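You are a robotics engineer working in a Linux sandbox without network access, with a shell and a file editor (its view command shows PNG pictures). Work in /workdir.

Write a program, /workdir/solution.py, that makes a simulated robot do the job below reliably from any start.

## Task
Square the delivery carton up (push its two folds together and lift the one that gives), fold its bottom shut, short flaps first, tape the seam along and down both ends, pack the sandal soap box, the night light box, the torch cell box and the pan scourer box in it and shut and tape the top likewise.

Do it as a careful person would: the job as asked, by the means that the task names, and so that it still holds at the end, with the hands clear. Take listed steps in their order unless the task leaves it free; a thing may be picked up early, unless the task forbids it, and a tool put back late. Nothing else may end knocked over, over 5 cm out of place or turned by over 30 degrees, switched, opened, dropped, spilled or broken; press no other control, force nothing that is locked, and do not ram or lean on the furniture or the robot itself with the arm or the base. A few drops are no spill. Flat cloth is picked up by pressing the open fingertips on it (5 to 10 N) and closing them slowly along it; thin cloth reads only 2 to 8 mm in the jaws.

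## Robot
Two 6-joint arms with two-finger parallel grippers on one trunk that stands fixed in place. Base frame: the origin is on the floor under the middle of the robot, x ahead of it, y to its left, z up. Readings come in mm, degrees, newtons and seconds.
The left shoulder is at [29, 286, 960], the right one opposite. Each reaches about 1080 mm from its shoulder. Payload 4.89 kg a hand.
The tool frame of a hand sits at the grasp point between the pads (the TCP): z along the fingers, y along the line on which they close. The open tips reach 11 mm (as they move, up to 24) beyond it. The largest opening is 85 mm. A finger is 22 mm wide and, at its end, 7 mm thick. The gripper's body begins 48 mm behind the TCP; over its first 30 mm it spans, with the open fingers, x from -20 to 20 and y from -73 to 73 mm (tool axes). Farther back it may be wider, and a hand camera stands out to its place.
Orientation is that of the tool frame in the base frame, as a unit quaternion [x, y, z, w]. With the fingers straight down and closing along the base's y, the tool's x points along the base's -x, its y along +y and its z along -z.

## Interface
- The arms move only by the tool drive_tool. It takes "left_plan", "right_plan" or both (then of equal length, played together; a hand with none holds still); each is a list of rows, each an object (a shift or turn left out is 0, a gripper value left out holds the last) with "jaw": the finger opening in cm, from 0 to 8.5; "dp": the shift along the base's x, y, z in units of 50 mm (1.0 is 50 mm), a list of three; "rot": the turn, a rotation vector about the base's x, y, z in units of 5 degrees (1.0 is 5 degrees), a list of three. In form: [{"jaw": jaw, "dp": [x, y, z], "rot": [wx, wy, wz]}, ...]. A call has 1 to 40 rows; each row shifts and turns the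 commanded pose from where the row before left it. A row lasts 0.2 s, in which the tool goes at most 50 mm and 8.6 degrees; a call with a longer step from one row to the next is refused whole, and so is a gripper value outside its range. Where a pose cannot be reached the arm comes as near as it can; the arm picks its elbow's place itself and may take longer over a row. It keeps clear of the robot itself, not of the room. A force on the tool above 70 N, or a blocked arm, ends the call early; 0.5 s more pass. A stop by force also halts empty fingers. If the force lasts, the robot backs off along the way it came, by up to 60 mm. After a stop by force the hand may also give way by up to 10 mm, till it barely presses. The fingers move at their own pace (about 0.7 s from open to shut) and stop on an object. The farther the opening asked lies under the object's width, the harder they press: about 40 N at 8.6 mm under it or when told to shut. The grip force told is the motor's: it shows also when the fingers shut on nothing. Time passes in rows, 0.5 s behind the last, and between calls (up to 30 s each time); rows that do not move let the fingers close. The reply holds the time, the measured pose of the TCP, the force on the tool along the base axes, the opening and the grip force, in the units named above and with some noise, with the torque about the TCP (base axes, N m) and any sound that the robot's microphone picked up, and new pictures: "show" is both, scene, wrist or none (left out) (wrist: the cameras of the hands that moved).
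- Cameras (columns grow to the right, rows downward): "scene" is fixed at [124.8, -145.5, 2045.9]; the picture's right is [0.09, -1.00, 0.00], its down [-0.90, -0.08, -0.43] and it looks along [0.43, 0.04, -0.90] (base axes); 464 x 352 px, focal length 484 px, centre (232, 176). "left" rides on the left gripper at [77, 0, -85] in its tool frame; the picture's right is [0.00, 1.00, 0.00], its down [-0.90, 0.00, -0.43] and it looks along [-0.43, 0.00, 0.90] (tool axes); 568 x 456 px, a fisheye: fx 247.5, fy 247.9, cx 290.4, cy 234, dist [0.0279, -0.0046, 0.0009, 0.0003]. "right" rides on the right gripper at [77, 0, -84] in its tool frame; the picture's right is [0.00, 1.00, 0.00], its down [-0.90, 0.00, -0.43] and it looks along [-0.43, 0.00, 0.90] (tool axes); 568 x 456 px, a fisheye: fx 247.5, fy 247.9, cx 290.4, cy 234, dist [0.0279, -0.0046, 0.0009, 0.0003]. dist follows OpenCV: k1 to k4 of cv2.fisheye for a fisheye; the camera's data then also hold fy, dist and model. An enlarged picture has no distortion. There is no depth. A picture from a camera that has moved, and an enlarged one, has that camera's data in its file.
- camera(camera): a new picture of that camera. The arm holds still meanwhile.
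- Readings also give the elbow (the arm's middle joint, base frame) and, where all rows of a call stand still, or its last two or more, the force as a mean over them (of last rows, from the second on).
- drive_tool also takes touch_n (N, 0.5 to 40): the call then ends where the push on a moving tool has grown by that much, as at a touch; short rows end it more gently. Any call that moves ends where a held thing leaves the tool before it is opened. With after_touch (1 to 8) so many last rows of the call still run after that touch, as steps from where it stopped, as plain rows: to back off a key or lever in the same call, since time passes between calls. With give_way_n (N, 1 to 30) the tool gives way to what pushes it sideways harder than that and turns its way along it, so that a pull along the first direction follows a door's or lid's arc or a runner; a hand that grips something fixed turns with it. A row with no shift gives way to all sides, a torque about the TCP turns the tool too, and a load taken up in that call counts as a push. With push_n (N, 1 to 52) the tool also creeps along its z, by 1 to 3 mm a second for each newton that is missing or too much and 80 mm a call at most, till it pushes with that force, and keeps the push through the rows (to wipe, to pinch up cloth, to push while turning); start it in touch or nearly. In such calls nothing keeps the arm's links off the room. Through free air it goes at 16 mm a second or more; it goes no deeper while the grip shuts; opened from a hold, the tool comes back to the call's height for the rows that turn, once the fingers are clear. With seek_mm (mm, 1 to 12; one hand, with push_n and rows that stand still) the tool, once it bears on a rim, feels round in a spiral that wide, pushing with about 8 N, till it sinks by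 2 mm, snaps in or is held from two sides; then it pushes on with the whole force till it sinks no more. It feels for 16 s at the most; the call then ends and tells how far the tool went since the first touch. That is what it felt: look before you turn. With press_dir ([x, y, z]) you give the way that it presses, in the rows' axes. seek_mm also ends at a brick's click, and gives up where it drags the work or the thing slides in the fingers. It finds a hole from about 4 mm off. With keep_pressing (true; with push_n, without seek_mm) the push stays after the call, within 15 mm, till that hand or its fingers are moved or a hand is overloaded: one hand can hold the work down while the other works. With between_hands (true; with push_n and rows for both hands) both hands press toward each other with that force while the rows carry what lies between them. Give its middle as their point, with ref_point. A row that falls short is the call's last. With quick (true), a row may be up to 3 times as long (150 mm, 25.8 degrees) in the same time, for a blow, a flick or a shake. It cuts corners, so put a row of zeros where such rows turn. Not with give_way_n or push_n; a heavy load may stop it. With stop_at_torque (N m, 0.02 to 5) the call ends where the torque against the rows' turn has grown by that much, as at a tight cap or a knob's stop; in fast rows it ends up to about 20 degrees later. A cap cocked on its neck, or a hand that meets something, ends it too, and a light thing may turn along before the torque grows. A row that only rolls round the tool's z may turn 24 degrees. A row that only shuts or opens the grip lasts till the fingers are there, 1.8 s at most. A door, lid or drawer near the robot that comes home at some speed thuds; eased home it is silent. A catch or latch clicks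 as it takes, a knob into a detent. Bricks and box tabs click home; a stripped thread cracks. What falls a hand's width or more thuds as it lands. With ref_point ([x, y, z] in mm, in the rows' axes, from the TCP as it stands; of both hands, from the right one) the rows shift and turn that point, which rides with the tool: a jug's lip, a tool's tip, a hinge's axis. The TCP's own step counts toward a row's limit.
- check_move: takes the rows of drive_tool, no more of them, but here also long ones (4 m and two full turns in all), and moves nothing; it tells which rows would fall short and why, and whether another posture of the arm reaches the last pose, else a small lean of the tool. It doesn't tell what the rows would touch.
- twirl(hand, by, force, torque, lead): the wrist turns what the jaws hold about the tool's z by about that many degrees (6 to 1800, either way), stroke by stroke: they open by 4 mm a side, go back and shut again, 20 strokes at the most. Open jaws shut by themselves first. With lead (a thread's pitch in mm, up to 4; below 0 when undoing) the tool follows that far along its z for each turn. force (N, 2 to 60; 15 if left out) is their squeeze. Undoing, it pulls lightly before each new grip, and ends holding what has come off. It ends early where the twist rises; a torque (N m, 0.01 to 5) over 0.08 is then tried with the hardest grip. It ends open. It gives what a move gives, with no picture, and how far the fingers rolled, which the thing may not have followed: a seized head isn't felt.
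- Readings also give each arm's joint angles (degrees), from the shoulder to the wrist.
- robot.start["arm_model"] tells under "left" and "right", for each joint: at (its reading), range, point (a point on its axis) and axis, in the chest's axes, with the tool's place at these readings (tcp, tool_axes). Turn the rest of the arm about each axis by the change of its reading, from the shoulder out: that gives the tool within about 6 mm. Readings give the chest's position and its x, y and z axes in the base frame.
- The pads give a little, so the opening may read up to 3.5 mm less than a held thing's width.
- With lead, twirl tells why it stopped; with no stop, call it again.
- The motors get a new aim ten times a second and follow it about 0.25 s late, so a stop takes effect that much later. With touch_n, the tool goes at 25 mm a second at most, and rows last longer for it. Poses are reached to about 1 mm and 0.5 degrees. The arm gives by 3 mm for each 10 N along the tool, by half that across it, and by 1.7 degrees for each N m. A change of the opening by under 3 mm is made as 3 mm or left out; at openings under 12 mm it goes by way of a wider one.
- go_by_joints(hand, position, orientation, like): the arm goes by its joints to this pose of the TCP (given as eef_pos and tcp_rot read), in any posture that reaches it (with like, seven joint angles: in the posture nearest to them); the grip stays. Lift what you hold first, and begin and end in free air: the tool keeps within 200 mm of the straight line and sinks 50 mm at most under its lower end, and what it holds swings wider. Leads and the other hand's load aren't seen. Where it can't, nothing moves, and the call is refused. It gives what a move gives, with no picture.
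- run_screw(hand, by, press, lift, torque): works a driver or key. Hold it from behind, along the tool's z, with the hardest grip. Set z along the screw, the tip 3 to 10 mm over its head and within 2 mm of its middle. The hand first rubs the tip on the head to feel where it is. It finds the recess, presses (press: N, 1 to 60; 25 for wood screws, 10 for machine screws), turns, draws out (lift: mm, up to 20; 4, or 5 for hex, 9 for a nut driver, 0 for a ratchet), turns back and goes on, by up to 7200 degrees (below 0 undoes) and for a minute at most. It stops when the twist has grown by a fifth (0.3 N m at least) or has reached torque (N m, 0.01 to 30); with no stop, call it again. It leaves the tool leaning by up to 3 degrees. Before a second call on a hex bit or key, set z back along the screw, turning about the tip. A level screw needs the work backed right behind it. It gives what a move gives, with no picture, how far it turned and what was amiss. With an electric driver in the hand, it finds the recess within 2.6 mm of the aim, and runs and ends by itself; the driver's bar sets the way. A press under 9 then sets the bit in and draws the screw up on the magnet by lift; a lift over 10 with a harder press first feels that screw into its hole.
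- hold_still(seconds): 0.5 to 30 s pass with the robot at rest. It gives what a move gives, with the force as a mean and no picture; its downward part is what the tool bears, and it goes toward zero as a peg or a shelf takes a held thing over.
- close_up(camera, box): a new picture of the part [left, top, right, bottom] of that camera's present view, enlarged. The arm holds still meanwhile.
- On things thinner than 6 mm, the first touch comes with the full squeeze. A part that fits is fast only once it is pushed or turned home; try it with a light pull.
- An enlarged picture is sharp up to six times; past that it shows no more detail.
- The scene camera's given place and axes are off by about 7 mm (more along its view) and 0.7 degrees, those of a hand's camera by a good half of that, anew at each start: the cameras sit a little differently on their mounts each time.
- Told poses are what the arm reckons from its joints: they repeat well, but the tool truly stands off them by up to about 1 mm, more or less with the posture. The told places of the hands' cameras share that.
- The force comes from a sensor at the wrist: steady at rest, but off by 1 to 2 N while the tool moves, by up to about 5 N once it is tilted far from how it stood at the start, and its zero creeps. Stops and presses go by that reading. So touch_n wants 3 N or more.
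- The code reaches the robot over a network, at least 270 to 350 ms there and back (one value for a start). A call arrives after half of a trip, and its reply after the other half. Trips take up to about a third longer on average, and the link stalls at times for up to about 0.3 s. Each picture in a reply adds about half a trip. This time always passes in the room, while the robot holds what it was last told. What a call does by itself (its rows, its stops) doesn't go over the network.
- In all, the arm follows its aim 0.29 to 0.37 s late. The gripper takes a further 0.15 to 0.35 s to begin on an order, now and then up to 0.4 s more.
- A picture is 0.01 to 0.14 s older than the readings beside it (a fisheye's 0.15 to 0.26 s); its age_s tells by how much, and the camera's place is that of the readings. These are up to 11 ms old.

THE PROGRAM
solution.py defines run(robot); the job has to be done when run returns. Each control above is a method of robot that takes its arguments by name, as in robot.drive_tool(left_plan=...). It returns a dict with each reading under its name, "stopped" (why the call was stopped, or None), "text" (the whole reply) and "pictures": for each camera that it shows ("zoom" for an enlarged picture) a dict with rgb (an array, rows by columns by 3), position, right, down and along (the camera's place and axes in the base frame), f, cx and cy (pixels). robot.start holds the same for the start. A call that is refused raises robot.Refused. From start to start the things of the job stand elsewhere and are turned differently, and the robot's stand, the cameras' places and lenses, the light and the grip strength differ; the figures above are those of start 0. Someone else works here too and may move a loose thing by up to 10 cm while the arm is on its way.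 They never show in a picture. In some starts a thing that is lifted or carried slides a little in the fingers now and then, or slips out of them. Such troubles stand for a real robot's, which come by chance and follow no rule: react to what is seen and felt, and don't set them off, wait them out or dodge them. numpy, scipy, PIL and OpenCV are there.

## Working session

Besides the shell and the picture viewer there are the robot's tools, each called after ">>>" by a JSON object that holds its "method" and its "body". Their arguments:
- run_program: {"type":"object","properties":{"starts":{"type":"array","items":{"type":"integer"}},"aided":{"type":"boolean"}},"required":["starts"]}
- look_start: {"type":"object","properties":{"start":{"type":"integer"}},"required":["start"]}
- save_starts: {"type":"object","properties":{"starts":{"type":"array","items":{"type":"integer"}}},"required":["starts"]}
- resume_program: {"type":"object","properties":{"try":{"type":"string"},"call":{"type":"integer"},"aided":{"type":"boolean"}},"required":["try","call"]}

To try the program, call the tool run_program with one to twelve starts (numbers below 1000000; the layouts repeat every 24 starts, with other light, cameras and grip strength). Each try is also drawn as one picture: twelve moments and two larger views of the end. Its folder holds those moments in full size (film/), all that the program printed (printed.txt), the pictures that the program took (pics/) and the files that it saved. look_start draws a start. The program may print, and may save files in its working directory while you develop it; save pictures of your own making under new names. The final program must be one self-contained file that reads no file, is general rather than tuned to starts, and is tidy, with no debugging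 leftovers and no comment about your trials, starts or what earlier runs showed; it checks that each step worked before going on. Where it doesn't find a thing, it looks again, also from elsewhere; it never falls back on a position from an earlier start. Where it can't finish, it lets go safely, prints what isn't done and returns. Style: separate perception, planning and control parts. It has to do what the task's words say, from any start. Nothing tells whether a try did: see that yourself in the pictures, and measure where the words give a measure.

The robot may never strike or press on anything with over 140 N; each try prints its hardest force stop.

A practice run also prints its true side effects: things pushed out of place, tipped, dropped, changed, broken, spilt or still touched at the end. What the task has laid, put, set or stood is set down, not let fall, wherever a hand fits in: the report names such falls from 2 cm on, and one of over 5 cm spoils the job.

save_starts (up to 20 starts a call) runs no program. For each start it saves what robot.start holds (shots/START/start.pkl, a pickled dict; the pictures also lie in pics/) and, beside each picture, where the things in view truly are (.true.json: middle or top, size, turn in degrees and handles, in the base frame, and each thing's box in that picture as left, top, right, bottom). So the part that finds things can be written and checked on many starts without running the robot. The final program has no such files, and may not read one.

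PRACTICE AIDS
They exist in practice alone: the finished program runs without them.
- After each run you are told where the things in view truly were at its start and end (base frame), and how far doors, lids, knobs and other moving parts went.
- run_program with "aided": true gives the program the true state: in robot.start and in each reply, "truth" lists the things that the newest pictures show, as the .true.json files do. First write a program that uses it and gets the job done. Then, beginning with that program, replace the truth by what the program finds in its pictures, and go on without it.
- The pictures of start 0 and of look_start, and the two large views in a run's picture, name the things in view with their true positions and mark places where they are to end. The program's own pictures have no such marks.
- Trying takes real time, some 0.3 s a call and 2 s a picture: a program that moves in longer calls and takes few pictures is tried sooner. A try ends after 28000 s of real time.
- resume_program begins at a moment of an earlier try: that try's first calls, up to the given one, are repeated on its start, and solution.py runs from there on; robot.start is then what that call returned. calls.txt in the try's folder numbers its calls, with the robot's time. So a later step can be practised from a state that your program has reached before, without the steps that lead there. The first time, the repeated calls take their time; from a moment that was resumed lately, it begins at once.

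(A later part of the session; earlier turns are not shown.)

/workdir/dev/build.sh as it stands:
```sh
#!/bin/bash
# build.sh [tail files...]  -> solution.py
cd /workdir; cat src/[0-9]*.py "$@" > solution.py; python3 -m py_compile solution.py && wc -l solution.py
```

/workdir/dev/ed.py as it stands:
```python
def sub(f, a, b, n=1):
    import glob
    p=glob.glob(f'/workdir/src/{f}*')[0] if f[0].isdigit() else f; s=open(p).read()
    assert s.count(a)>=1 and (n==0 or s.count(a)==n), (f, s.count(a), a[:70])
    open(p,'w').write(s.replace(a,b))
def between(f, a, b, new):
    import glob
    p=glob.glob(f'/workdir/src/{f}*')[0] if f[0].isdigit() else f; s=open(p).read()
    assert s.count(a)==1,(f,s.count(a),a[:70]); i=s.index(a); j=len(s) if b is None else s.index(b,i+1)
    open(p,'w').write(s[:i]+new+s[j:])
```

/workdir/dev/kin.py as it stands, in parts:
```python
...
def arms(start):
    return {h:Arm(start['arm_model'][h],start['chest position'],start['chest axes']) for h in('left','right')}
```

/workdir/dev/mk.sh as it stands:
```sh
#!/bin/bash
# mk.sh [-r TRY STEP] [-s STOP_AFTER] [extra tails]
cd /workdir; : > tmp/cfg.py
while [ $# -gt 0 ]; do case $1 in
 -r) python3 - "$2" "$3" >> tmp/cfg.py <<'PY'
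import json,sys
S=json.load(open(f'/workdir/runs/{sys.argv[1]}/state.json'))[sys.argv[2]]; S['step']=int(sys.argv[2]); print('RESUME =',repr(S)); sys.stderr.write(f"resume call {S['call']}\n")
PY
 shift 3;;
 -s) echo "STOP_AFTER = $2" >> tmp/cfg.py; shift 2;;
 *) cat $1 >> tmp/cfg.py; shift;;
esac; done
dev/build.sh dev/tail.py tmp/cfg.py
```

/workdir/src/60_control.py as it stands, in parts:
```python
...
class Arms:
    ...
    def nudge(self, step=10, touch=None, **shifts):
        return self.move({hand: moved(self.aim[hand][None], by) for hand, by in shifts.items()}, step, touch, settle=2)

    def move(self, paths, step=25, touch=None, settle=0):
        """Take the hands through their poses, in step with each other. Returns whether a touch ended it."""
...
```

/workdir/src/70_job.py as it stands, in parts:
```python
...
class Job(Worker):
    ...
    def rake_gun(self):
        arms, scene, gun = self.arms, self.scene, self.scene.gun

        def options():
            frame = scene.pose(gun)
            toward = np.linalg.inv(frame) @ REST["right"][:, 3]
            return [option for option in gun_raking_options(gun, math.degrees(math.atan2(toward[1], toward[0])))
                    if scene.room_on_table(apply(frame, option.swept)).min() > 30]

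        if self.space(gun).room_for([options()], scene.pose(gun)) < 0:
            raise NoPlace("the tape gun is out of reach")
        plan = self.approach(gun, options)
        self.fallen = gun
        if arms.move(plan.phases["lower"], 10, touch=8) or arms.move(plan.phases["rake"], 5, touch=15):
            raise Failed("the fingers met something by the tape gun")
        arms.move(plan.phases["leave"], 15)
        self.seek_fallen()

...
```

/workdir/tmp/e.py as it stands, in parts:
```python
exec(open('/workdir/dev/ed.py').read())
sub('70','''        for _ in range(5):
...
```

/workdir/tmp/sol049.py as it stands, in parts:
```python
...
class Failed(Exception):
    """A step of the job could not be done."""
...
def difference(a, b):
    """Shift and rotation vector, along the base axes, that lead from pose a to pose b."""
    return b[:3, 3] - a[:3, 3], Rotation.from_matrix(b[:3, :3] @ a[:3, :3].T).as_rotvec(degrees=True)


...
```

```bash
cd /workdir && for i in $(seq 55); do [ -s tmp/dry.txt ] && break; sleep 10; done; cat tmp/dry.txt
```

```text
0 ok t822 calls231 pics76 cpu25 squa[713,-224,-41] stan[563,-124,-40] lay [538,-149,-50] set [588,-99,-40] {}
1 ok t857 calls236 pics76 cpu17 squa[514,-164,-90] stan[514,-189,-40] lay [539,-214,-70] set [539,-239,-50] {}
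2 ok t861 calls233 pics76 cpu20 squa[492,-1,-80] stan[517,-101,-40] lay [467,-76,-60] set [517,-76,-30] {}
3 ok t981 calls284 pics94 cpu85 GUN[40,-80,30] squa[380,-195,-80] stan[380,-195,-80] tape~[430,-195,-30] lay ~[405,-195,-70] lay [355,-145,-70] set [355,-145,-70] tape~[405,-120,-20] {'room': (-1, 'tape the ')} tape the :roll=0
4 ok t856 calls234 pics76 cpu26 squa[743,-186,-57] stan[618,-161,-50] lay [618,-211,-70] set [693,-186,-40] {}
5 ok t869 calls242 pics80 cpu28 squa[626,-128,-30] stan[601,-253,-50] lay [576,-203,-90] set [626,-178,-40] {}
6 ok t843 calls232 pics76 cpu16 squa[559,-249,-79] stan[559,-249,-50] lay [534,-249,-80] set [534,-249,-50] {}
7 ok t835 calls233 pics76 cpu21 squa[471,-170,-69] stan[446,-170,-30] lay [396,-145,-60] set [496,-145,-40] {}
8 ok t848 calls235 pics76 cpu18 squa[614,-123,-72] stan[564,-123,-40] lay [589,-173,-70] set [589,-173,-50] {}
9 ok t853 calls235 pics76 cpu29 squa[767,-183,-53] stan[617,-183,-50] lay [667,-183,-80] set [692,-183,-40] {}
10 ok t949 calls264 pics86 cpu62 GUN[20,-80,30] squa[386,-273,-90] stan~[411,-273,-70] stan[486,-348,-60] lay [436,-298,-80] set [461,-223,-40] {}
11 ok t965 calls265 pics88 cpu91 squa[754,-163,-90] stan[729,-188,-90] tape~[729,-163,-40] lay ~[679,-163,-70] lay [654,-188,-80] set [704,-188,-40] {}
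12 ok t992 calls278 pics92 cpu110 squa[795,-154,-90] stan[745,-154,-90] tape~[720,-104,-40] lay ~[695,-104,-80] lay [670,-129,-90] set [720,-104,-40] pack~[695,-79,-90] tape~[745,-154,-40] {}
13 ok t958 calls273 pics92 cpu97 squa[329,-214,-80] stan~[329,-164,-50] stan[354,-164,-40] tape~[454,-239,-40] lay ~[404,-239,-70] lay [429,-264,-90] set [479,-289,-50] {}
14 ok t858 calls234 pics76 cpu18 squa[625,-211,-65] stan[600,-236,-50] lay [575,-236,-70] set [600,-236,-50] {}
15 ok t887 calls245 pics78 cpu27 GUN[40,-80,15] squa[427,-229,-93] stan[402,-129,-20] lay [427,-179,-80] set [477,-229,-40] {}
16 ok t1027 calls295 pics98 cpu163 squa[797,-258,-60] GUN[40,-40,-30] stan[747,-208,-80] tape~[747,-233,-40] lay ~[747,-233,-80] lay [747,-258,-70] set ~[722,-283,-70] set [747,-233,-60] tape~[747,-258,-40] {} tape the :squeeze=5
17 ok t927 calls257 pics82 cpu61 GUN[20,-20,30] squa[410,-221,-97] stan~[410,-221,-80] stan[485,-371,-60] lay [435,-271,-90] set [510,-271,-50] {}
18 ok t852 calls233 pics76 cpu30 squa[720,-167,-54] stan[620,-167,-50] lay [620,-167,-70] set [695,-167,-40] {}
19 ok t950 calls266 pics88 cpu141 squa[786,-171,-64] stan[736,-221,-80] tape~[711,-221,-30] lay ~[736,-246,-80] lay [711,-246,-70] set [761,-196,-60] tape~[736,-221,-30] {}
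20 ok t879 calls245 pics78 cpu46 GUN[0,0,15] squa[453,-257,-101] stan[478,-407,-60] lay [453,-332,-90] set [478,-182,-40] {'room': (2, 'tape the ')}
21 ok t915 calls254 pics82 cpu33 GUN[0,-40,15] squa[606,-220,-100] stan[581,-270,-50] lay [581,-220,-80] set [556,-270,-40] {}
22 ok t987 calls283 pics96 cpu95 squa[811,-180,-70] stan[711,-180,-80] tape~[736,-130,-40] lay ~[686,-105,-80] lay [686,-155,-80] set [736,-105,-40] pack~[711,-80,-80] tape~[736,-130,-40] {}
23 ok t873 calls234 pics76 cpu33 squa[580,-166,-112] stan[480,-391,-60] lay [455,-316,-90] set [530,-291,-50] {}
```

```bash
cd /workdir; cut -c1-160 tmp/fell_tail.py; dev/mk.sh tmp/fell_tail.py
```

```text
FELL = [([710.8, -255.0, 1134.6], {'order': 2, 'call': 85, 'height': 740.7, 'table': [779.5674137181285, -139.97211250110303, 13.0], 'kind': 'standing', 'things
_rst = _restore
def _restore(job, S):
    _rst(job, S); job.reserved['rest'] = job.scene.gun.place; job.take('right', job.scene.gun, TAPING_GRIP); job.note_fall(); job.back_off()
_run2 = run
def run(robot):
    global RESUME
    RESUME = min(FELL, key=lambda e: np.linalg.norm(np.subtract(e[0], robot.start['right_eef_pos'])))[1]
    _run2(robot)
def _stop(self, *a): self.put_gun(); raise Done
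Job.lay_tape = _stop
2570 solution.py
```

>>> {"method": "resume_program", "body": {"try": "048_start33", "call": 95}}

```text
start 33: the program ran to its end; ended at 644 s after 116 calls; force stops 0; side effects: none; picture: runs/058_start33/film.png
truly, at the start (base frame, mm): delivery carton middle [764.0, -180.0, 742.0], turned -53.0 degrees; sandal soap box middle [497.0, 77.0, 760.0], turned -72.0 degrees; delivery carton inside top [729.0, -207.0, 818.0], turned -53.0 degrees; night light box middle [571.0, 105.0, 762.0], turned -77.0 degrees; torch cell box middle [648.0, 118.0, 758.0], turned -73.0 degrees; pan scourer box middle [721.0, 146.0, 763.0], turned -78.0 degrees; picking tray middle [609.0, 111.0, 747.0], turned -75.0 degrees; delivery carton left bottom flap middle [675.0, -203.0, 748.0], turned to 0.0 degrees (shut 90.0, open 0.0); delivery carton front bottom flap middle [693.0, -234.0, 742.0], turned to 0.0 degrees (shut 90.0, open 0.0); delivery carton back bottom flap middle [783.0, -354.0, 751.0], turned to 0.0 degrees (shut 90.0, open 0.0); delivery carton left wall middle [743.0, -152.0, 748.0], turned to 2.0 degrees (shut 90.0, open 0.0); delivery carton back wall middle [854.0, -300.0, 751.0], turned to 178.0 degrees (shut 90.0, open 0.0)
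truly, at the end (base frame, mm): delivery carton middle [546.0, -225.0, 862.0], turned -52.0 degrees; sandal soap box middle [497.0, 77.0, 760.0], turned -72.0 degrees; delivery carton inside top [606.0, -178.0, 909.0], turned -52.0 degrees; night light box middle [571.0, 105.0, 762.0], turned -77.0 degrees; torch cell box middle [648.0, 118.0, 758.0], turned -73.0 degrees; pan scourer box middle [721.0, 146.0, 763.0], turned -78.0 degrees; delivery carton front bottom flap middle [569.0, -208.0, 937.0], turned to 53.3 degrees (shut 90.0, open 0.0)
truly, parts that move: delivery carton left bottom flap turns from 90 (shut) to 0 (open) degrees: 0 at the start, 0 to 141.1 on the way, 87.4 at the end; delivery carton front bottom flap turns from 90 (shut) to 0 (open) degrees: 0 at the start, 0 to 90.3 on the way, 53.3 at the end; delivery carton back bottom flap turns from 90 (shut) to 0 (open) degrees: 0 at the start, 0 to 90.3 on the way, 53.2 at the end; delivery carton left wall turns from 90 (shut) to 0 (open) degrees: 2 at the start, 2 to 135 on the way, 90.1 at the end; delivery carton back wall turns from 90 (shut) to 0 (open) degrees: 178 at the start, 45 to 178 on the way, 89.9 at the end; delivery carton left top flap turns from 90 (shut) to 0 (open) degrees: 0 at the start, -0.8 to 0.4 on the way, 0.4 at the end; delivery carton front top flap turns from 90 (shut) to 0 (open) degrees: 0 at the start, -0.1 to 0 on the way, -0.1 at the end; delivery carton back top flap turns from 90 (shut) to 0 (open) degrees: 0 at the start, -1 to 0.3 on the way, 0.2 at the end
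Could not tape the bottom: the fingers met something by the tape gun
Could not tape the bottom: the fingers met something by the tape gun
Could not tape the bottom: the fingers missed the tape gun's handle
Could not tape the bottom: the fingers missed the tape gun's handle
Not done: tape the bottom; lay the carton on its side; set the carton on its bottom; open the top; pack the torch cell box; pack the sandal soap box; pack the night light
```

```bash
cd /workdir && grep -v " cam \|back_off\|travel\|note_fall" runs/058_start33/log.txt | cut -c1-170 | head -50; ls runs/058_start33/film
```

```text
    rediscover tape gun True [ 937.  -597.4  123.3] 270  
== 5 tape the bottom (call 113, t 352)
    locate tape gun [ 934.6 -597.4  122.5] share 0.50 moved 3.7 spread [0.7 0.9 0.4] 
    confirm 3.6709854256367334 [ 936.6 -597.4  123.1] []
    locate tray [610.  113.9 105.2] share 0.00 moved 0.0 spread [25. 25. 12.] 
    locate torch cell box [649.2 119.6 107.2] share 0.00 moved 0.0 spread [25. 25. 12.] 
    locate sandal soap box [496.1  78.  108.7] share 0.00 moved 0.0 spread [25. 25. 12.] 
    locate night light box [571.3 107.8 103.2] share 0.00 moved 0.0 spread [25. 25. 12.] 
    locate pan scourer box [722.4 148.2 102.4] share 0.00 moved 0.0 spread [25. 25. 12.] 
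  117 t378 rake_gun:2203 r11 R[ 909.3 -549.5  838.7] F[ 3.1 -2.   1.6] w50/0 stopped in row 11 (right hand): the force on the tool changed by as mu
PRINT Could not tape the bottom: the fingers met something by the tape gun
    rediscover tape gun True [ 935.8 -597.5  123.1] 270  
== 5 tape the bottom (call 134, t 415)
    locate tape gun [ 933.6 -597.4  122.4] share 0.48 moved 3.3 spread [0.7 0.9 0.5] 
    confirm 3.339341278989118 [ 935.1 -597.8  122.8] []
    locate tray [610.  113.9 105.2] share 0.00 moved 0.0 spread [25. 25. 12.] 
    locate torch cell box [649.2 119.6 107.2] share 0.00 moved 0.0 spread [25. 25. 12.] 
    locate sandal soap box [496.1  78.  108.7] share 0.00 moved 0.0 spread [25. 25. 12.] 
    locate night light box [571.3 107.8 103.2] share 0.00 moved 0.0 spread [25. 25. 12.] 
    locate pan scourer box [722.4 148.2 102.4] share 0.00 moved 0.0 spread [25. 25. 12.] 
  138 t441 rake_gun:2203 r11 R[ 908.3 -548.7  839. ] F[ 2.4 -0.6  0.5] w50/0 stopped in row 11 (right hand): the force on the tool changed by as mu
PRINT Could not tape the bottom: the fingers met something by the tape gun
    rediscover tape gun True [ 934.4 -597.5  122.7] 270  
== 5 tape the bottom (call 155, t 478)
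    locate tape gun [ 932.8 -598.3  122.6] share 0.46 moved 2.1 spread [0.7 0.9 0.6] 
    confirm 2.055900951960967 [ 933.9 -598.2  122.6] []
    locate tray [610.  113.9 105.2] share 0.00 moved 0.0 spread [25. 25. 12.] 
    locate torch cell box [649.2 119.6 107.2] share 0.00 moved 0.0 spread [25. 25. 12.] 
    locate sandal soap box [496.1  78.  108.7] share 0.00 moved 0.0 spread [25. 25. 12.] 
    locate night light box [571.3 107.8 103.2] share 0.00 moved 0.0 spread [25. 25. 12.] 
    locate pan scourer box [722.4 148.2 102.4] share 0.00 moved 0.0 spread [25. 25. 12.] 
  159 t504 rake_gun:2203 r11 R[ 918.8 -564.9  824.8] F[ 1.9 -1.3 -0.6] w50/0 
  160 t510 rake_gun:2203 r24 R[ 849.3 -466.4  825.5] F[ 2.1 -2.5  2.1] w50/0 
  161 t513 rake_gun:2205 r10 R[ 866.7 -491.   925. ] F[ 1.8 -1.8 -0.9] w50/0 
    rediscover tape gun True [ 883.3 -496.3  141.7] 270  
    locate tape gun [ 884.4 -497.4  145.9] share 0.32 moved 8.1 spread [1.  0.8 0.5] 
    confirm None [ 883.3 -496.3  141.7] []
    locate tape gun [ 882.9 -497.2  141.7] share 0.77 moved 1.1 spread [0.7 0.9 0.5] 
    locate tray [610.  113.9 105.2] share 0.00 moved 0.0 spread [25. 25. 12.] 
    locate torch cell box [649.2 119.6 107.2] share 0.00 moved 0.0 spread [25. 25. 12.] 
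    locate sandal soap box [496.1  78.  108.7] share 0.00 moved 0.0 spread [25. 25. 12.] 
    locate night light box [571.3 107.8 103.2] share 0.00 moved 0.0 spread [25. 25. 12.] 
    locate pan scourer box [722.4 148.2 102.4] share 0.00 moved 0.0 spread [25. 25. 12.] 
    locate tray [610.  113.9 105.2] share 0.00 moved 0.0 spread [25. 25. 12.] 
    locate torch cell box [649.2 119.6 107.2] share 0.00 moved 0.0 spread [25. 25. 12.] 
    locate sandal soap box [496.1  78.  108.7] share 0.00 moved 0.0 spread [25. 25. 12.] 
    locate night light box [571.3 107.8 103.2] share 0.00 moved 0.0 spread [25. 25. 12.] 
    locate pan scourer box [722.4 148.2 102.4] share 0.00 moved 0.0 spread [25. 25. 12.] 
  182 t575 grip_gun:2114 r9 R[ 861.2 -480.   771.9] F[-0.7 -0.2  0.7] w50/0 
  183 t577 grip_gun:2116 r3 R[ 861.2 -480.   772.2] F[-0.4 -0.5 -0.1] w34/29 
00_0s.png
01_32s.png
02_71s.png
03_110s.png
04_153s.png
05_198s.png
06_246s.png
07_294s.png
08_369s.png
09_435s.png
10_563s.png
11_644s.png
```

View /workdir/runs/058_start33/film.png

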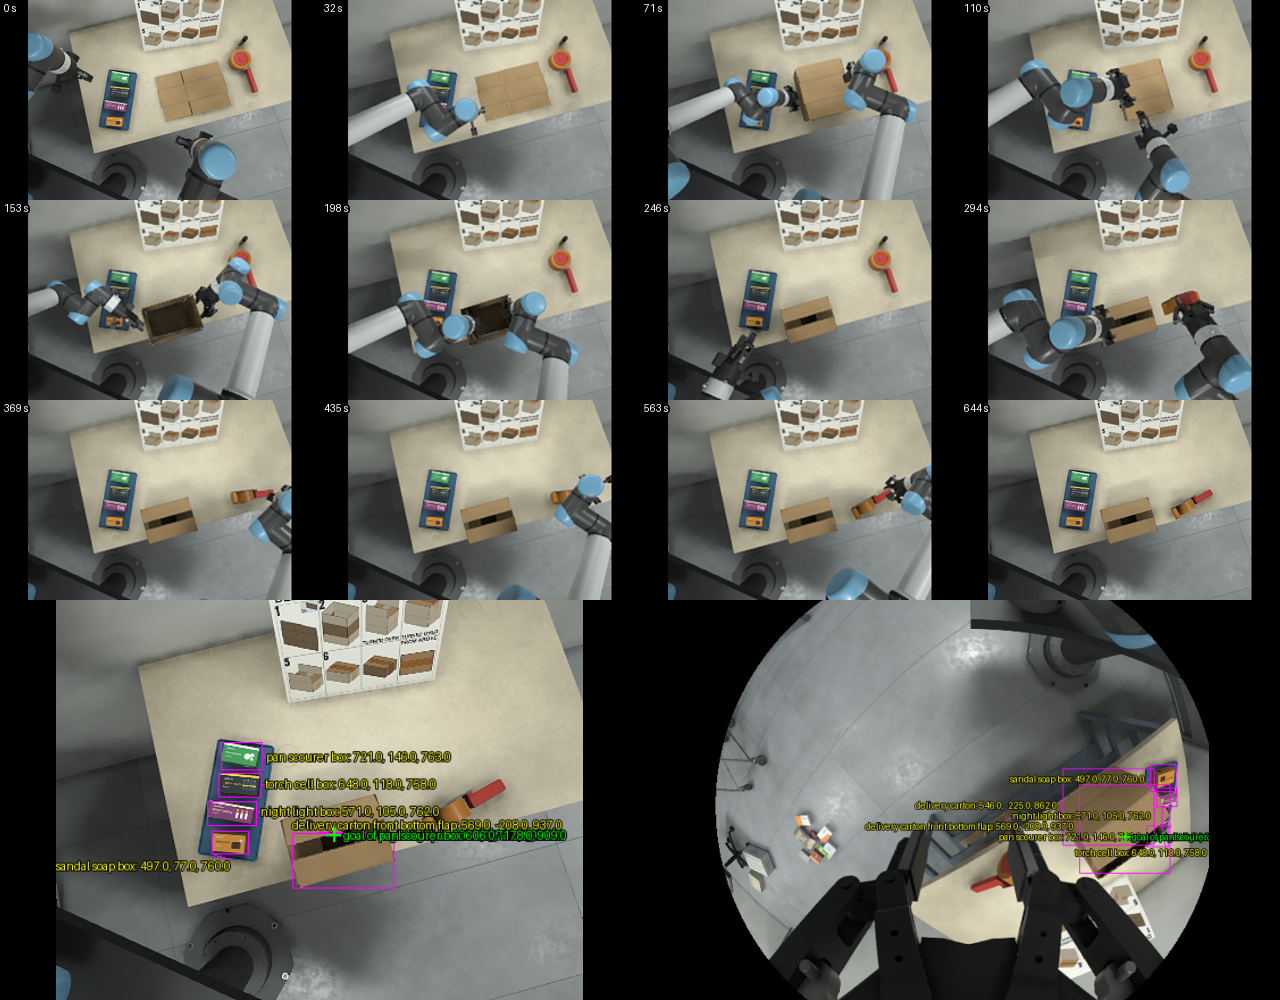

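```bash
cd /workdir && sed -n '/    def grip_gun/,/    def see_gun/p' src/70_job.py; grep -n "^GUN_\|^ROLLER" -A3 src/30_shapes.py | cut -c1-170; sed -n '/^class Gun/,/^class Scene/p' src/45_scene.py; grep "grip_gun" runs/058_start33/log.txt | cut -c1-120; grep -h -A40 "rediscover tape gun True .* \(90\|270\) " runs/04[89]*/log.txt runs/05[01]*/log.txt | grep "rediscover\|grip_gun.*r3" | cut -c1-120
```

```text
    def grip_gun(self, options):
        arms, gun = self.arms, self.scene.gun
        plan = self.approach(gun, options)
        if arms.move(plan.phases["reach"], 12, touch=12):
            raise Failed("the fingers met something by the tape gun")
        arms.set_jaws(right=0)
        if not 15 < arms.width("right") < 26 + 7 * abs(sind(gun.roll)):
            arms.set_jaws(right=50)
            raise Failed("the fingers missed the tape gun's handle")
        self.take("right", gun, np.linalg.inv(self.scene.pose(gun)) @ arms.aim["right"])
        self.reserved.setdefault("rest", gun.place)
        return plan

    def pick_gun(self):
        plan = self.grip_gun(lambda: gun_handling_options([TAPING_GRIP]))
        self.arms.move(plan.phases["lift"], 15, settle=2)
        self.check_gun()

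    def see_gun(self):
22:GUN_HEIGHT, GUN_WEIGHT = 29.0, 3.7
23:GUN_ROLLER = np.array([234.0, -35.0, 27.5])
24:ROLLER_RADIUS = 12.0
25-
26-
27-def cuboid(xs, ys, zs):
--
92:GUN_HANDLE, TAPE_ROLL = cuboid((-56, 69.5), (-8.8, 8.8), (16, 42)), disc(130.4, 25.8, 52, (4, 54))
93:GUN_RED = [GUN_HANDLE, disc(130.4, 25.8, 36.8, (52.4, 54.4))]
94:GUN_LOOKS = [("red", GUN_RED), ("roll", [TAPE_ROLL] + GUN_RED)]
95-# After a fall it may lie rolled about its handle, by one of these angles, so that its plate hides most of the roll.
96-ROLLED_GUN_LOOKS = [("red", [GUN_HANDLE]), ("roll", [TAPE_ROLL[TAPE_ROLL[:, 1] > 35], GUN_HANDLE])]
97:GUN_AXES = {roll: shift(height * Z) @ turn(-pitch * Y)
98-            for roll, height, pitch in ((0, GUN_HEIGHT, 0), (90, 18, 9), (180, 21.5, 3), (270, 32, 21))}
99:GUN_BALLS = np.array([(-40, 0, 29, 20), (0, 0, 29, 20), (60, 0, 29, 20), (130, 26, 29, 59), (185, -12, 27, 36), (228, -32, 27, 31)], float)
100:GUN_BULK = [cuboid((-58, 80), (-12, 12), (0, 46)), cuboid((76, 184), (-30, 79), (0, 58)), cuboid((180, 247), (-48, 20), (0, 55))]
class Gun(Thing):
    rolls = tuple(GUN_AXES)

    def __init__(self):
        super().__init__("tape gun", size=200, period=360)
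        self.lie(0)

    def lie(self, roll):
        pose = GUN_AXES[roll] @ turn(roll * X) @ np.linalg.inv(GUN_AXES[0])
        self.roll, self.bulk = roll, [apply(pose, solid) for solid in GUN_BULK]
        self.balls = np.column_stack([apply(pose, GUN_BALLS[:, :3]), GUN_BALLS[:, 3]])
        self.become([(material, [apply(pose, solid) for solid in solids]) for material, solids in (ROLLED_GUN_LOOKS if roll else GUN_LOOKS)])


class Scene:
  182 t575 grip_gun:2114 r9 R[ 861.2 -480.   771.9] F[-0.7 -0.2  0.7] w50/0 
  183 t577 grip_gun:2116 r3 R[ 861.2 -480.   772.2] F[-0.4 -0.5 -0.1] w34/29 
  184 t579 grip_gun:2118 r3 R[ 861.2 -480.1  772.2] F[ 0.2 -0.7 -0.2] w50/0 
  195 t604 grip_gun:2114 r9 R[ 860.4 -481.1  772.2] F[-0.4 -0.1  0.5] w50/0 
  196 t607 grip_gun:2116 r3 R[ 860.5 -481.2  772.3] F[0.3 0.4 0.8] w34/29 
  197 t609 grip_gun:2118 r3 R[ 860.5 -481.1  772.3] F[-0.8  0.1  0. ] w50/0 
  208 t634 grip_gun:2114 r9 R[ 859.7 -480.9  771.6] F[-0.2  0.5 -0.5] w50/0 
  209 t636 grip_gun:2116 r3 R[ 859.6 -481.1  772. ] F[-0.2 -1.  -0.5] w34/30 
  210 t638 grip_gun:2118 r3 R[ 859.6 -481.1  772. ] F[-0.3 -0.4 -0.2] w50/0 
    rediscover tape gun True [ 937.1 -597.4  123.3] 270  TRUE [ 937. -596.  772.  123.]
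  116 t371 grip_gun:2073 r3 R[ 919.  -570.7  777.1] F[1.  0.1 8.5] w34/30 
  117 t373 grip_gun:2075 r3 R[ 919.  -570.6  777.1] F[ 0.6 -0.8 -0.2] w50/0 
  125 t394 grip_gun:2073 r3 R[ 919.1 -570.5  777.3] F[0.  1.2 9.7] w34/29 
  126 t396 grip_gun:2075 r3 R[ 919.1 -570.6  777.4] F[ 0.4 -1.3  0.5] w50/0 
    rediscover tape gun True [ 337.7 -668.2   37.7] 90  TRUE [ 336. -668.  758.   38.]
  124 t414 grip_gun:2073 r3 R[ 363.  -648.3  771.6] F[0.4 1.1 2. ] w34/39 
    rediscover tape gun True [1098.4 -528.   137.6] 270  TRUE [1099. -528.  772.  138.]
    rediscover tape gun True [1190.6 -515.5  140.7] 270  TRUE [1191. -515.  772.  141.]
    rediscover tape gun True [1068.2 -472.1   98.9] 270  TRUE [1068. -471.  772.   99.]
    rediscover tape gun True [ 936.9 -597.4  123.3] 270  TRUE [ 937. -596.  772.  123.]
    rediscover tape gun False [566.  120.  123.4] 270  TRUE [ 842. -568.  776.  149.]
    rediscover tape gun False [566.  120.  123.4] 270  TRUE [ 842. -568.  776.  149.]
    rediscover tape gun False [566.  120.  123.4] 270  TRUE [ 842. -568.  776.  149.]
```

```bash
cd /workdir && grep -n 'arms.width("right") <' tmp/src_048/70_job.py; grep -A8 "124 t414 grip_gun" runs/04[89]*/log.txt | cut -c1-170; sed -n '/    def spin_gun/,/    def tape_seam/p' src/70_job.py
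```

```text
429:        if not 15 < arms.width("right") < 26 + 8 * sind(gun.roll):
runs/048_start37/log.txt:  124 t414 grip_gun:2073 r3 R[ 363.  -648.3  771.6] F[0.4 1.1 2. ] w34/39 
runs/048_start37/log.txt-  125 t418 fetch_gun:2133 r16 R[ 363.1 -648.8  882.7] F[ 0.3  1.5 -2.8] w34/38 
runs/048_start37/log.txt-  126 t428 travel:1721 r40 L[ 430.6  329.8 1179.3] F[-0.3 -0.6 -0.7] w50/0 R[ 512.4 -226.8 1217. ] F[ 0.6  1.7 -2.7] w34/38 
runs/048_start37/log.txt-  127 t437 travel:1721 r39 L[ 407.1   16.2 1273.6] F[ 0.5 -0.6  0. ] w50/0 R[ 402.6  -42.8 1140.8] F[ 0.4  2.5 -1.4] w34/38 
runs/048_start37/log.txt-  128 t441 hand_over:2156 r18 L[ 406.7  -10.8 1202.4] F[-0.1 -1.6 -0.2] w50/0 
runs/048_start37/log.txt-  129 t443 hand_over:2157 r3 L[ 406.9  -10.8 1202.6] F[ 0.7 -2.2 -0.2] w34/38 
runs/048_start37/log.txt-  130 t445 release:1702 r3 R[ 402.5  -42.7 1140.7] F[0.7 1.7 2.3] w50/0 
runs/048_start37/log.txt-  131 t448 spin_gun:2147 r8 R[ 369.1  -94.3 1176.6] F[0.9 2.3 2.3] w50/0 
runs/048_start37/log.txt-  132 t454 spin_gun:2148 r23 L[ 407.2  -11.4 1202.9] F[ 0.6 -1.4 -0.8] w34/38 
    def spin_gun(self, new_grips):
        arms, gun = self.arms, self.scene.gun
        grip = GUN_AXES[0] @ np.linalg.inv(GUN_AXES[gun.roll]) @ self.held["right"].grip
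        plan, margin = self.space(gun).best(gun_spinning_options(grip, gun.roll, new_grips), np.eye(4), arms.aim)
        if margin < -6:
            raise Failed("there is no room to turn the tape gun over")
        self.travel({hand: poses[0] for hand, poses in plan.phases["hover"].items()}, plan.jaws)
        frame = arms.aim["right"] @ np.linalg.inv(grip)
        self.hand_over(plan.phases["reach"], "right", frame)
        arms.move(plan.phases["stand back"], 15)
        arms.move(plan.phases["spin"], 20, settle=2)
        gun.lie(0)
        self.hand_over(plan.phases["take"], "left", frame)
        arms.move(plan.phases["leave"], 15)

    def hand_over(self, reach, giver, frame):
        """The other hand takes the gun, whose frame is `frame`."""
        taker, = reach
        self.arms.move(reach, 5, settle=2)
        self.arms.set_jaws(**{taker: 0})
        if not self.arms.grips(taker):
            self.arms.set_jaws(**{taker: 50})
            raise Failed("the fingers missed the tape gun's handle")
        self.release(giver, 50)
        self.take(taker, self.scene.gun, np.linalg.inv(frame) @ self.arms.aim[taker])

    def slide_gun(self, place):
        gun = self.scene.gun
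        plan = self.grip_gun(lambda: gun_sliding_options(gun, self.scene.way_to(gun, place)))
        if self.arms.move(plan.phases["slide"], 5, touch=15):
            raise Failed("the tape gun does not slide")
        gun.place, gun.views = np.array(place), []
        self.release("right", 50)
        self.arms.move(plan.phases["leave"], 20)

    def free_gun(self, grips, gap):
        """Slide the gun to where the arm can take it with one of these grips and it lies `gap` clear of everything."""
        gun = self.scene.gun
        places = places_near(gun.place, 240, 20, gun.place[2] + np.arange(-45, 46, 15))
        sliding = functools.partial(gun_sliding_options, gun)
        self.slide_gun(self.find_place(gun, places, gun.bulk, [[gun_handling_options(grips)]], gap, sliding))

    def park_gun(self, gap):
        self.free_gun([TAPING_GRIP], gap)
        former = self.reserved.pop("rest")
        if self.gun_home is None:
            self.gun_home = former

    def room_at_gun(self, grips, place):
        return self.space(self.scene.gun).room_for([gun_handling_options(grips)], planar(place, self.scene.height))

    def ready_gun(self):
        self.fetch_gun()
        if self.room_at_gun([TAPING_GRIP], self.scene.gun.place) < 3:
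            self.park_gun(35)

    def return_gun(self):
        self.fetch_gun()
        if self.gun_home is not None:
            self.slide_gun(self.gun_home)
            self.reserved.clear()
            self.gun_home = None

    # ---- taping ----
    def tape_seam(self):
```

```bash
cd /workdir && sed -i 's/< 26 + 7 \* abs(sind(gun.roll))/< 26 + 12 * abs(sind(gun.roll))/' src/70_job.py; sed -n '/    # ---- packing/,$p' src/70_job.py; dev/mk.sh tmp/fell_tail.py
```

```text
    # ---- packing ----
    def picking_hands(self, box):
        margins = {hand: self.space(box).best(picking_options(box.goods, hand), self.scene.pose(box))[1] for hand in HANDS}
        return [hand for hand in HANDS if margins[hand] > min(5, max(margins.values()) - 3)]

    def packing_steps(self, boxes):
        placing = [placing_options(box.goods, self.picking_hands(box)) for box in boxes if box.place is not None]
        return placing + [pushing_options(box.goods) for box in boxes if box.material is TORCH_CELLS]

    def pack(self, box):
        self.bring(self.packing_steps([box]), self.packing_steps(self.scene.boxes))
        if box.place is not None:
            self.place_box(box, self.pick_box(box))
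        if box.material is TORCH_CELLS:
            self.push_box(box)
        self.inspect(self.scene.carton)

    def pick_box(self, box):
        """Returns the hand that took it."""
        arms, goods = self.arms, box.goods
        hand, = self.choose(self.scene.carton, placing_options(goods, self.picking_hands(box))).jaws
        plan = self.approach(box, lambda: picking_options(goods, hand))
        if arms.move(plan.phases["reach"], 10, touch=8):
            raise Failed(f"the fingers met something by the {box.name}")
        arms.set_jaws(**{hand: goods.size[1] - 5})
        if not arms.grips(hand):
            arms.set_jaws(**plan.jaws)
            raise Failed(f"the fingers missed the {box.name}")
        self.take(hand, box, box_grip(goods))
        arms.move(plan.phases["lift"], 15)
        return hand

    def place_box(self, box, hand):
        arms = self.arms
        plan = self.approach(self.scene.carton, lambda: placing_options(box.goods, [hand]))
        self.check_hold(hand)
        if arms.move(plan.phases["enter"], 12, touch=6):
            raise Failed(f"the {box.name} does not go in")
        arms.move(plan.phases["lower"], 3, touch=4)
        if arms.aim[hand][2, 3] - plan.phases["lower"][hand][-1, 2, 3] > 17 and not self.failures:
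            raise Failed(f"the {box.name} does not go all the way down")
        box.place = None
        self.release(hand, plan.jaws[hand])
        arms.move(plan.phases["leave"], 20)

    def push_box(self, box):
        plan = self.approach(self.scene.carton, lambda: pushing_options(box.goods))
        if not self.arms.move(plan.phases["enter"], 12, touch=6):
            self.arms.move(plan.phases["push"], 4, touch=8)
            self.arms.move(plan.phases["leave"], 20)
        elif self.failures < TRIES - 1:
            raise Failed(f"the {box.name} is not where it was put")
        else:
            self.arms.move(plan.phases["hover"], 20)

    # ---- when a step goes wrong ----
    def put_back(self):
        """Return what the hands hold to where it was taken from."""
        for hand, hold in list(self.held.items()):
            if hold.thing is self.scene.gun and hand == "right":
                self.put_gun()
            else:
                self.travel({hand: shift(120 * Z) @ self.scene.pose(hold.thing) @ hold.grip})
                self.set_down(hand)

    def set_down(self, hand):
        """Lower what a hand holds until it rests on something, and let go."""
        arms = self.arms
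        arms.nudge(5, touch=5, **{hand: Z * (self.scene.height - arms.aim[hand][2, 3])})
        self.release(hand, min(arms.width(hand) + 18, 85))
        arms.nudge(20, **{hand: 100 * Z})

    def attempt(self, name, step):
        """Do a step, beginning anew with empty hands where it goes wrong. Returns whether it is done."""
        self.failures = 0
        for tries in range(2 * TRIES):
            try:
                if tries:
                    self.note_fall()
                    self.back_off()
                    self.put_back()
                if self.fallen:
                    self.seek_fallen()
                step()
                return True
            except self.troubles as trouble:
                print(f"Could not {name}: {trouble}")
                self.failures += not isinstance(trouble, Slipped)
            if self.failures == TRIES:
                break
        return False

    def give_up(self):
        """Leave all things set down and the hands clear, as far as that can be done."""
        for step in (self.note_fall, self.back_off, self.put_back, lambda: [self.set_down(hand) for hand in list(self.held)],
                     self.return_gun, lambda: self.travel({})):
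            with contextlib.suppress(*self.troubles):
                step()


def run(robot):
    job = Job(robot)
    steps = job.steps()
    for done, (name, step) in enumerate(steps):
        if not job.attempt(name, step):
            job.give_up()
            print("Not done:", "; ".join(name for name, _ in steps[done:]))
            return
    print("The carton is packed and taped.")
2570 solution.py
```

>>> {"method": "resume_program", "body": {"try": "048_start33", "call": 95}}

```text
start 33: the program ran to its end; ended at 753 s after 142 calls; force stops 0; side effects: none; picture: runs/059_start33/film.png
truly, at the start (base frame, mm): delivery carton middle [764.0, -180.0, 742.0], turned -53.0 degrees; sandal soap box middle [497.0, 77.0, 760.0], turned -72.0 degrees; delivery carton inside top [729.0, -207.0, 818.0], turned -53.0 degrees; night light box middle [571.0, 105.0, 762.0], turned -77.0 degrees; torch cell box middle [648.0, 118.0, 758.0], turned -73.0 degrees; pan scourer box middle [721.0, 146.0, 763.0], turned -78.0 degrees; picking tray middle [609.0, 111.0, 747.0], turned -75.0 degrees; delivery carton left bottom flap middle [675.0, -203.0, 748.0], turned to 0.0 degrees (shut 90.0, open 0.0); delivery carton front bottom flap middle [693.0, -234.0, 742.0], turned to 0.0 degrees (shut 90.0, open 0.0); delivery carton back bottom flap middle [783.0, -354.0, 751.0], turned to 0.0 degrees (shut 90.0, open 0.0); delivery carton left wall middle [743.0, -152.0, 748.0], turned to 2.0 degrees (shut 90.0, open 0.0); delivery carton back wall middle [854.0, -300.0, 751.0], turned to 178.0 degrees (shut 90.0, open 0.0)
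truly, at the end (base frame, mm): delivery carton middle [584.0, -211.0, 866.0], turned -40.0 degrees; sandal soap box middle [497.0, 77.0, 760.0], turned -72.0 degrees; delivery carton inside top [633.0, -152.0, 911.0], turned -40.0 degrees; night light box middle [571.0, 105.0, 762.0], turned -77.0 degrees; torch cell box middle [648.0, 118.0, 758.0], turned -73.0 degrees; pan scourer box middle [721.0, 146.0, 763.0], turned -78.0 degrees; red tape gun middle [1042.0, -443.0, 769.0], turned 41.0 degrees; delivery carton right top flap middle [719.0, -223.0, 782.0], turned to 1.1 degrees (shut 90.0, open 0.0); delivery carton right bottom flap middle [690.0, -200.0, 908.0], turned to 98.3 degrees (shut 90.0, open 0.0)
truly, parts that move: delivery carton left bottom flap turns from 90 (shut) to 0 (open) degrees: 0 at the start, 0 to 90.1 on the way, 87.2 at the end; delivery carton front bottom flap turns from 90 (shut) to 0 (open) degrees: 0 at the start, 0 to 90.3 on the way, 52.6 at the end; delivery carton back bottom flap turns from 90 (shut) to 0 (open) degrees: 0 at the start, 0 to 90.3 on the way, 52.5 at the end; delivery carton left wall turns from 90 (shut) to 0 (open) degrees: 2 at the start, 2 to 90.5 on the way, 89.9 at the end; delivery carton back wall turns from 90 (shut) to 0 (open) degrees: 178 at the start, 89.5 to 178 on the way, 90.1 at the end; delivery carton left top flap turns from 90 (shut) to 0 (open) degrees: 0.1 at the start, 0.1 to 0.4 on the way, 0.1 at the end; delivery carton right bottom flap turns from 90 (shut) to 0 (open) degrees: 98.4 at the start, 98.3 to 98.4 on the way, 98.3 at the end; delivery carton front top flap turns from 90 (shut) to 0 (open) degrees: -0.1 at the start, -0.1 to 2 on the way, 1.8 at the end
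Could not tape the bottom: the fingers met something by the tape gun
Could not tape the bottom: the fingers met something by the tape gun
```

```bash
cd /workdir && python3 - <<'EOF'
exec(open('/workdir/dev/ed.py').read())
sub('70','''        if arms.move(plan.phases["lower"], 10, touch=8) or arms.move(plan.phases["rake"], 5, touch=15):
            raise Failed("the fingers met something by the tape gun")
''','''        arms.move(plan.phases["lower"], 10, touch=6)
        arms.nudge(5, touch=15, right=difference(plan.phases["lower"]["right"][-1], plan.phases["rake"]["right"][-1])[0])
''')
EOF
dev/mk.sh; rm -rf tmp/src_060; cp -r src tmp/src_060
```

```text
2559 solution.py
```

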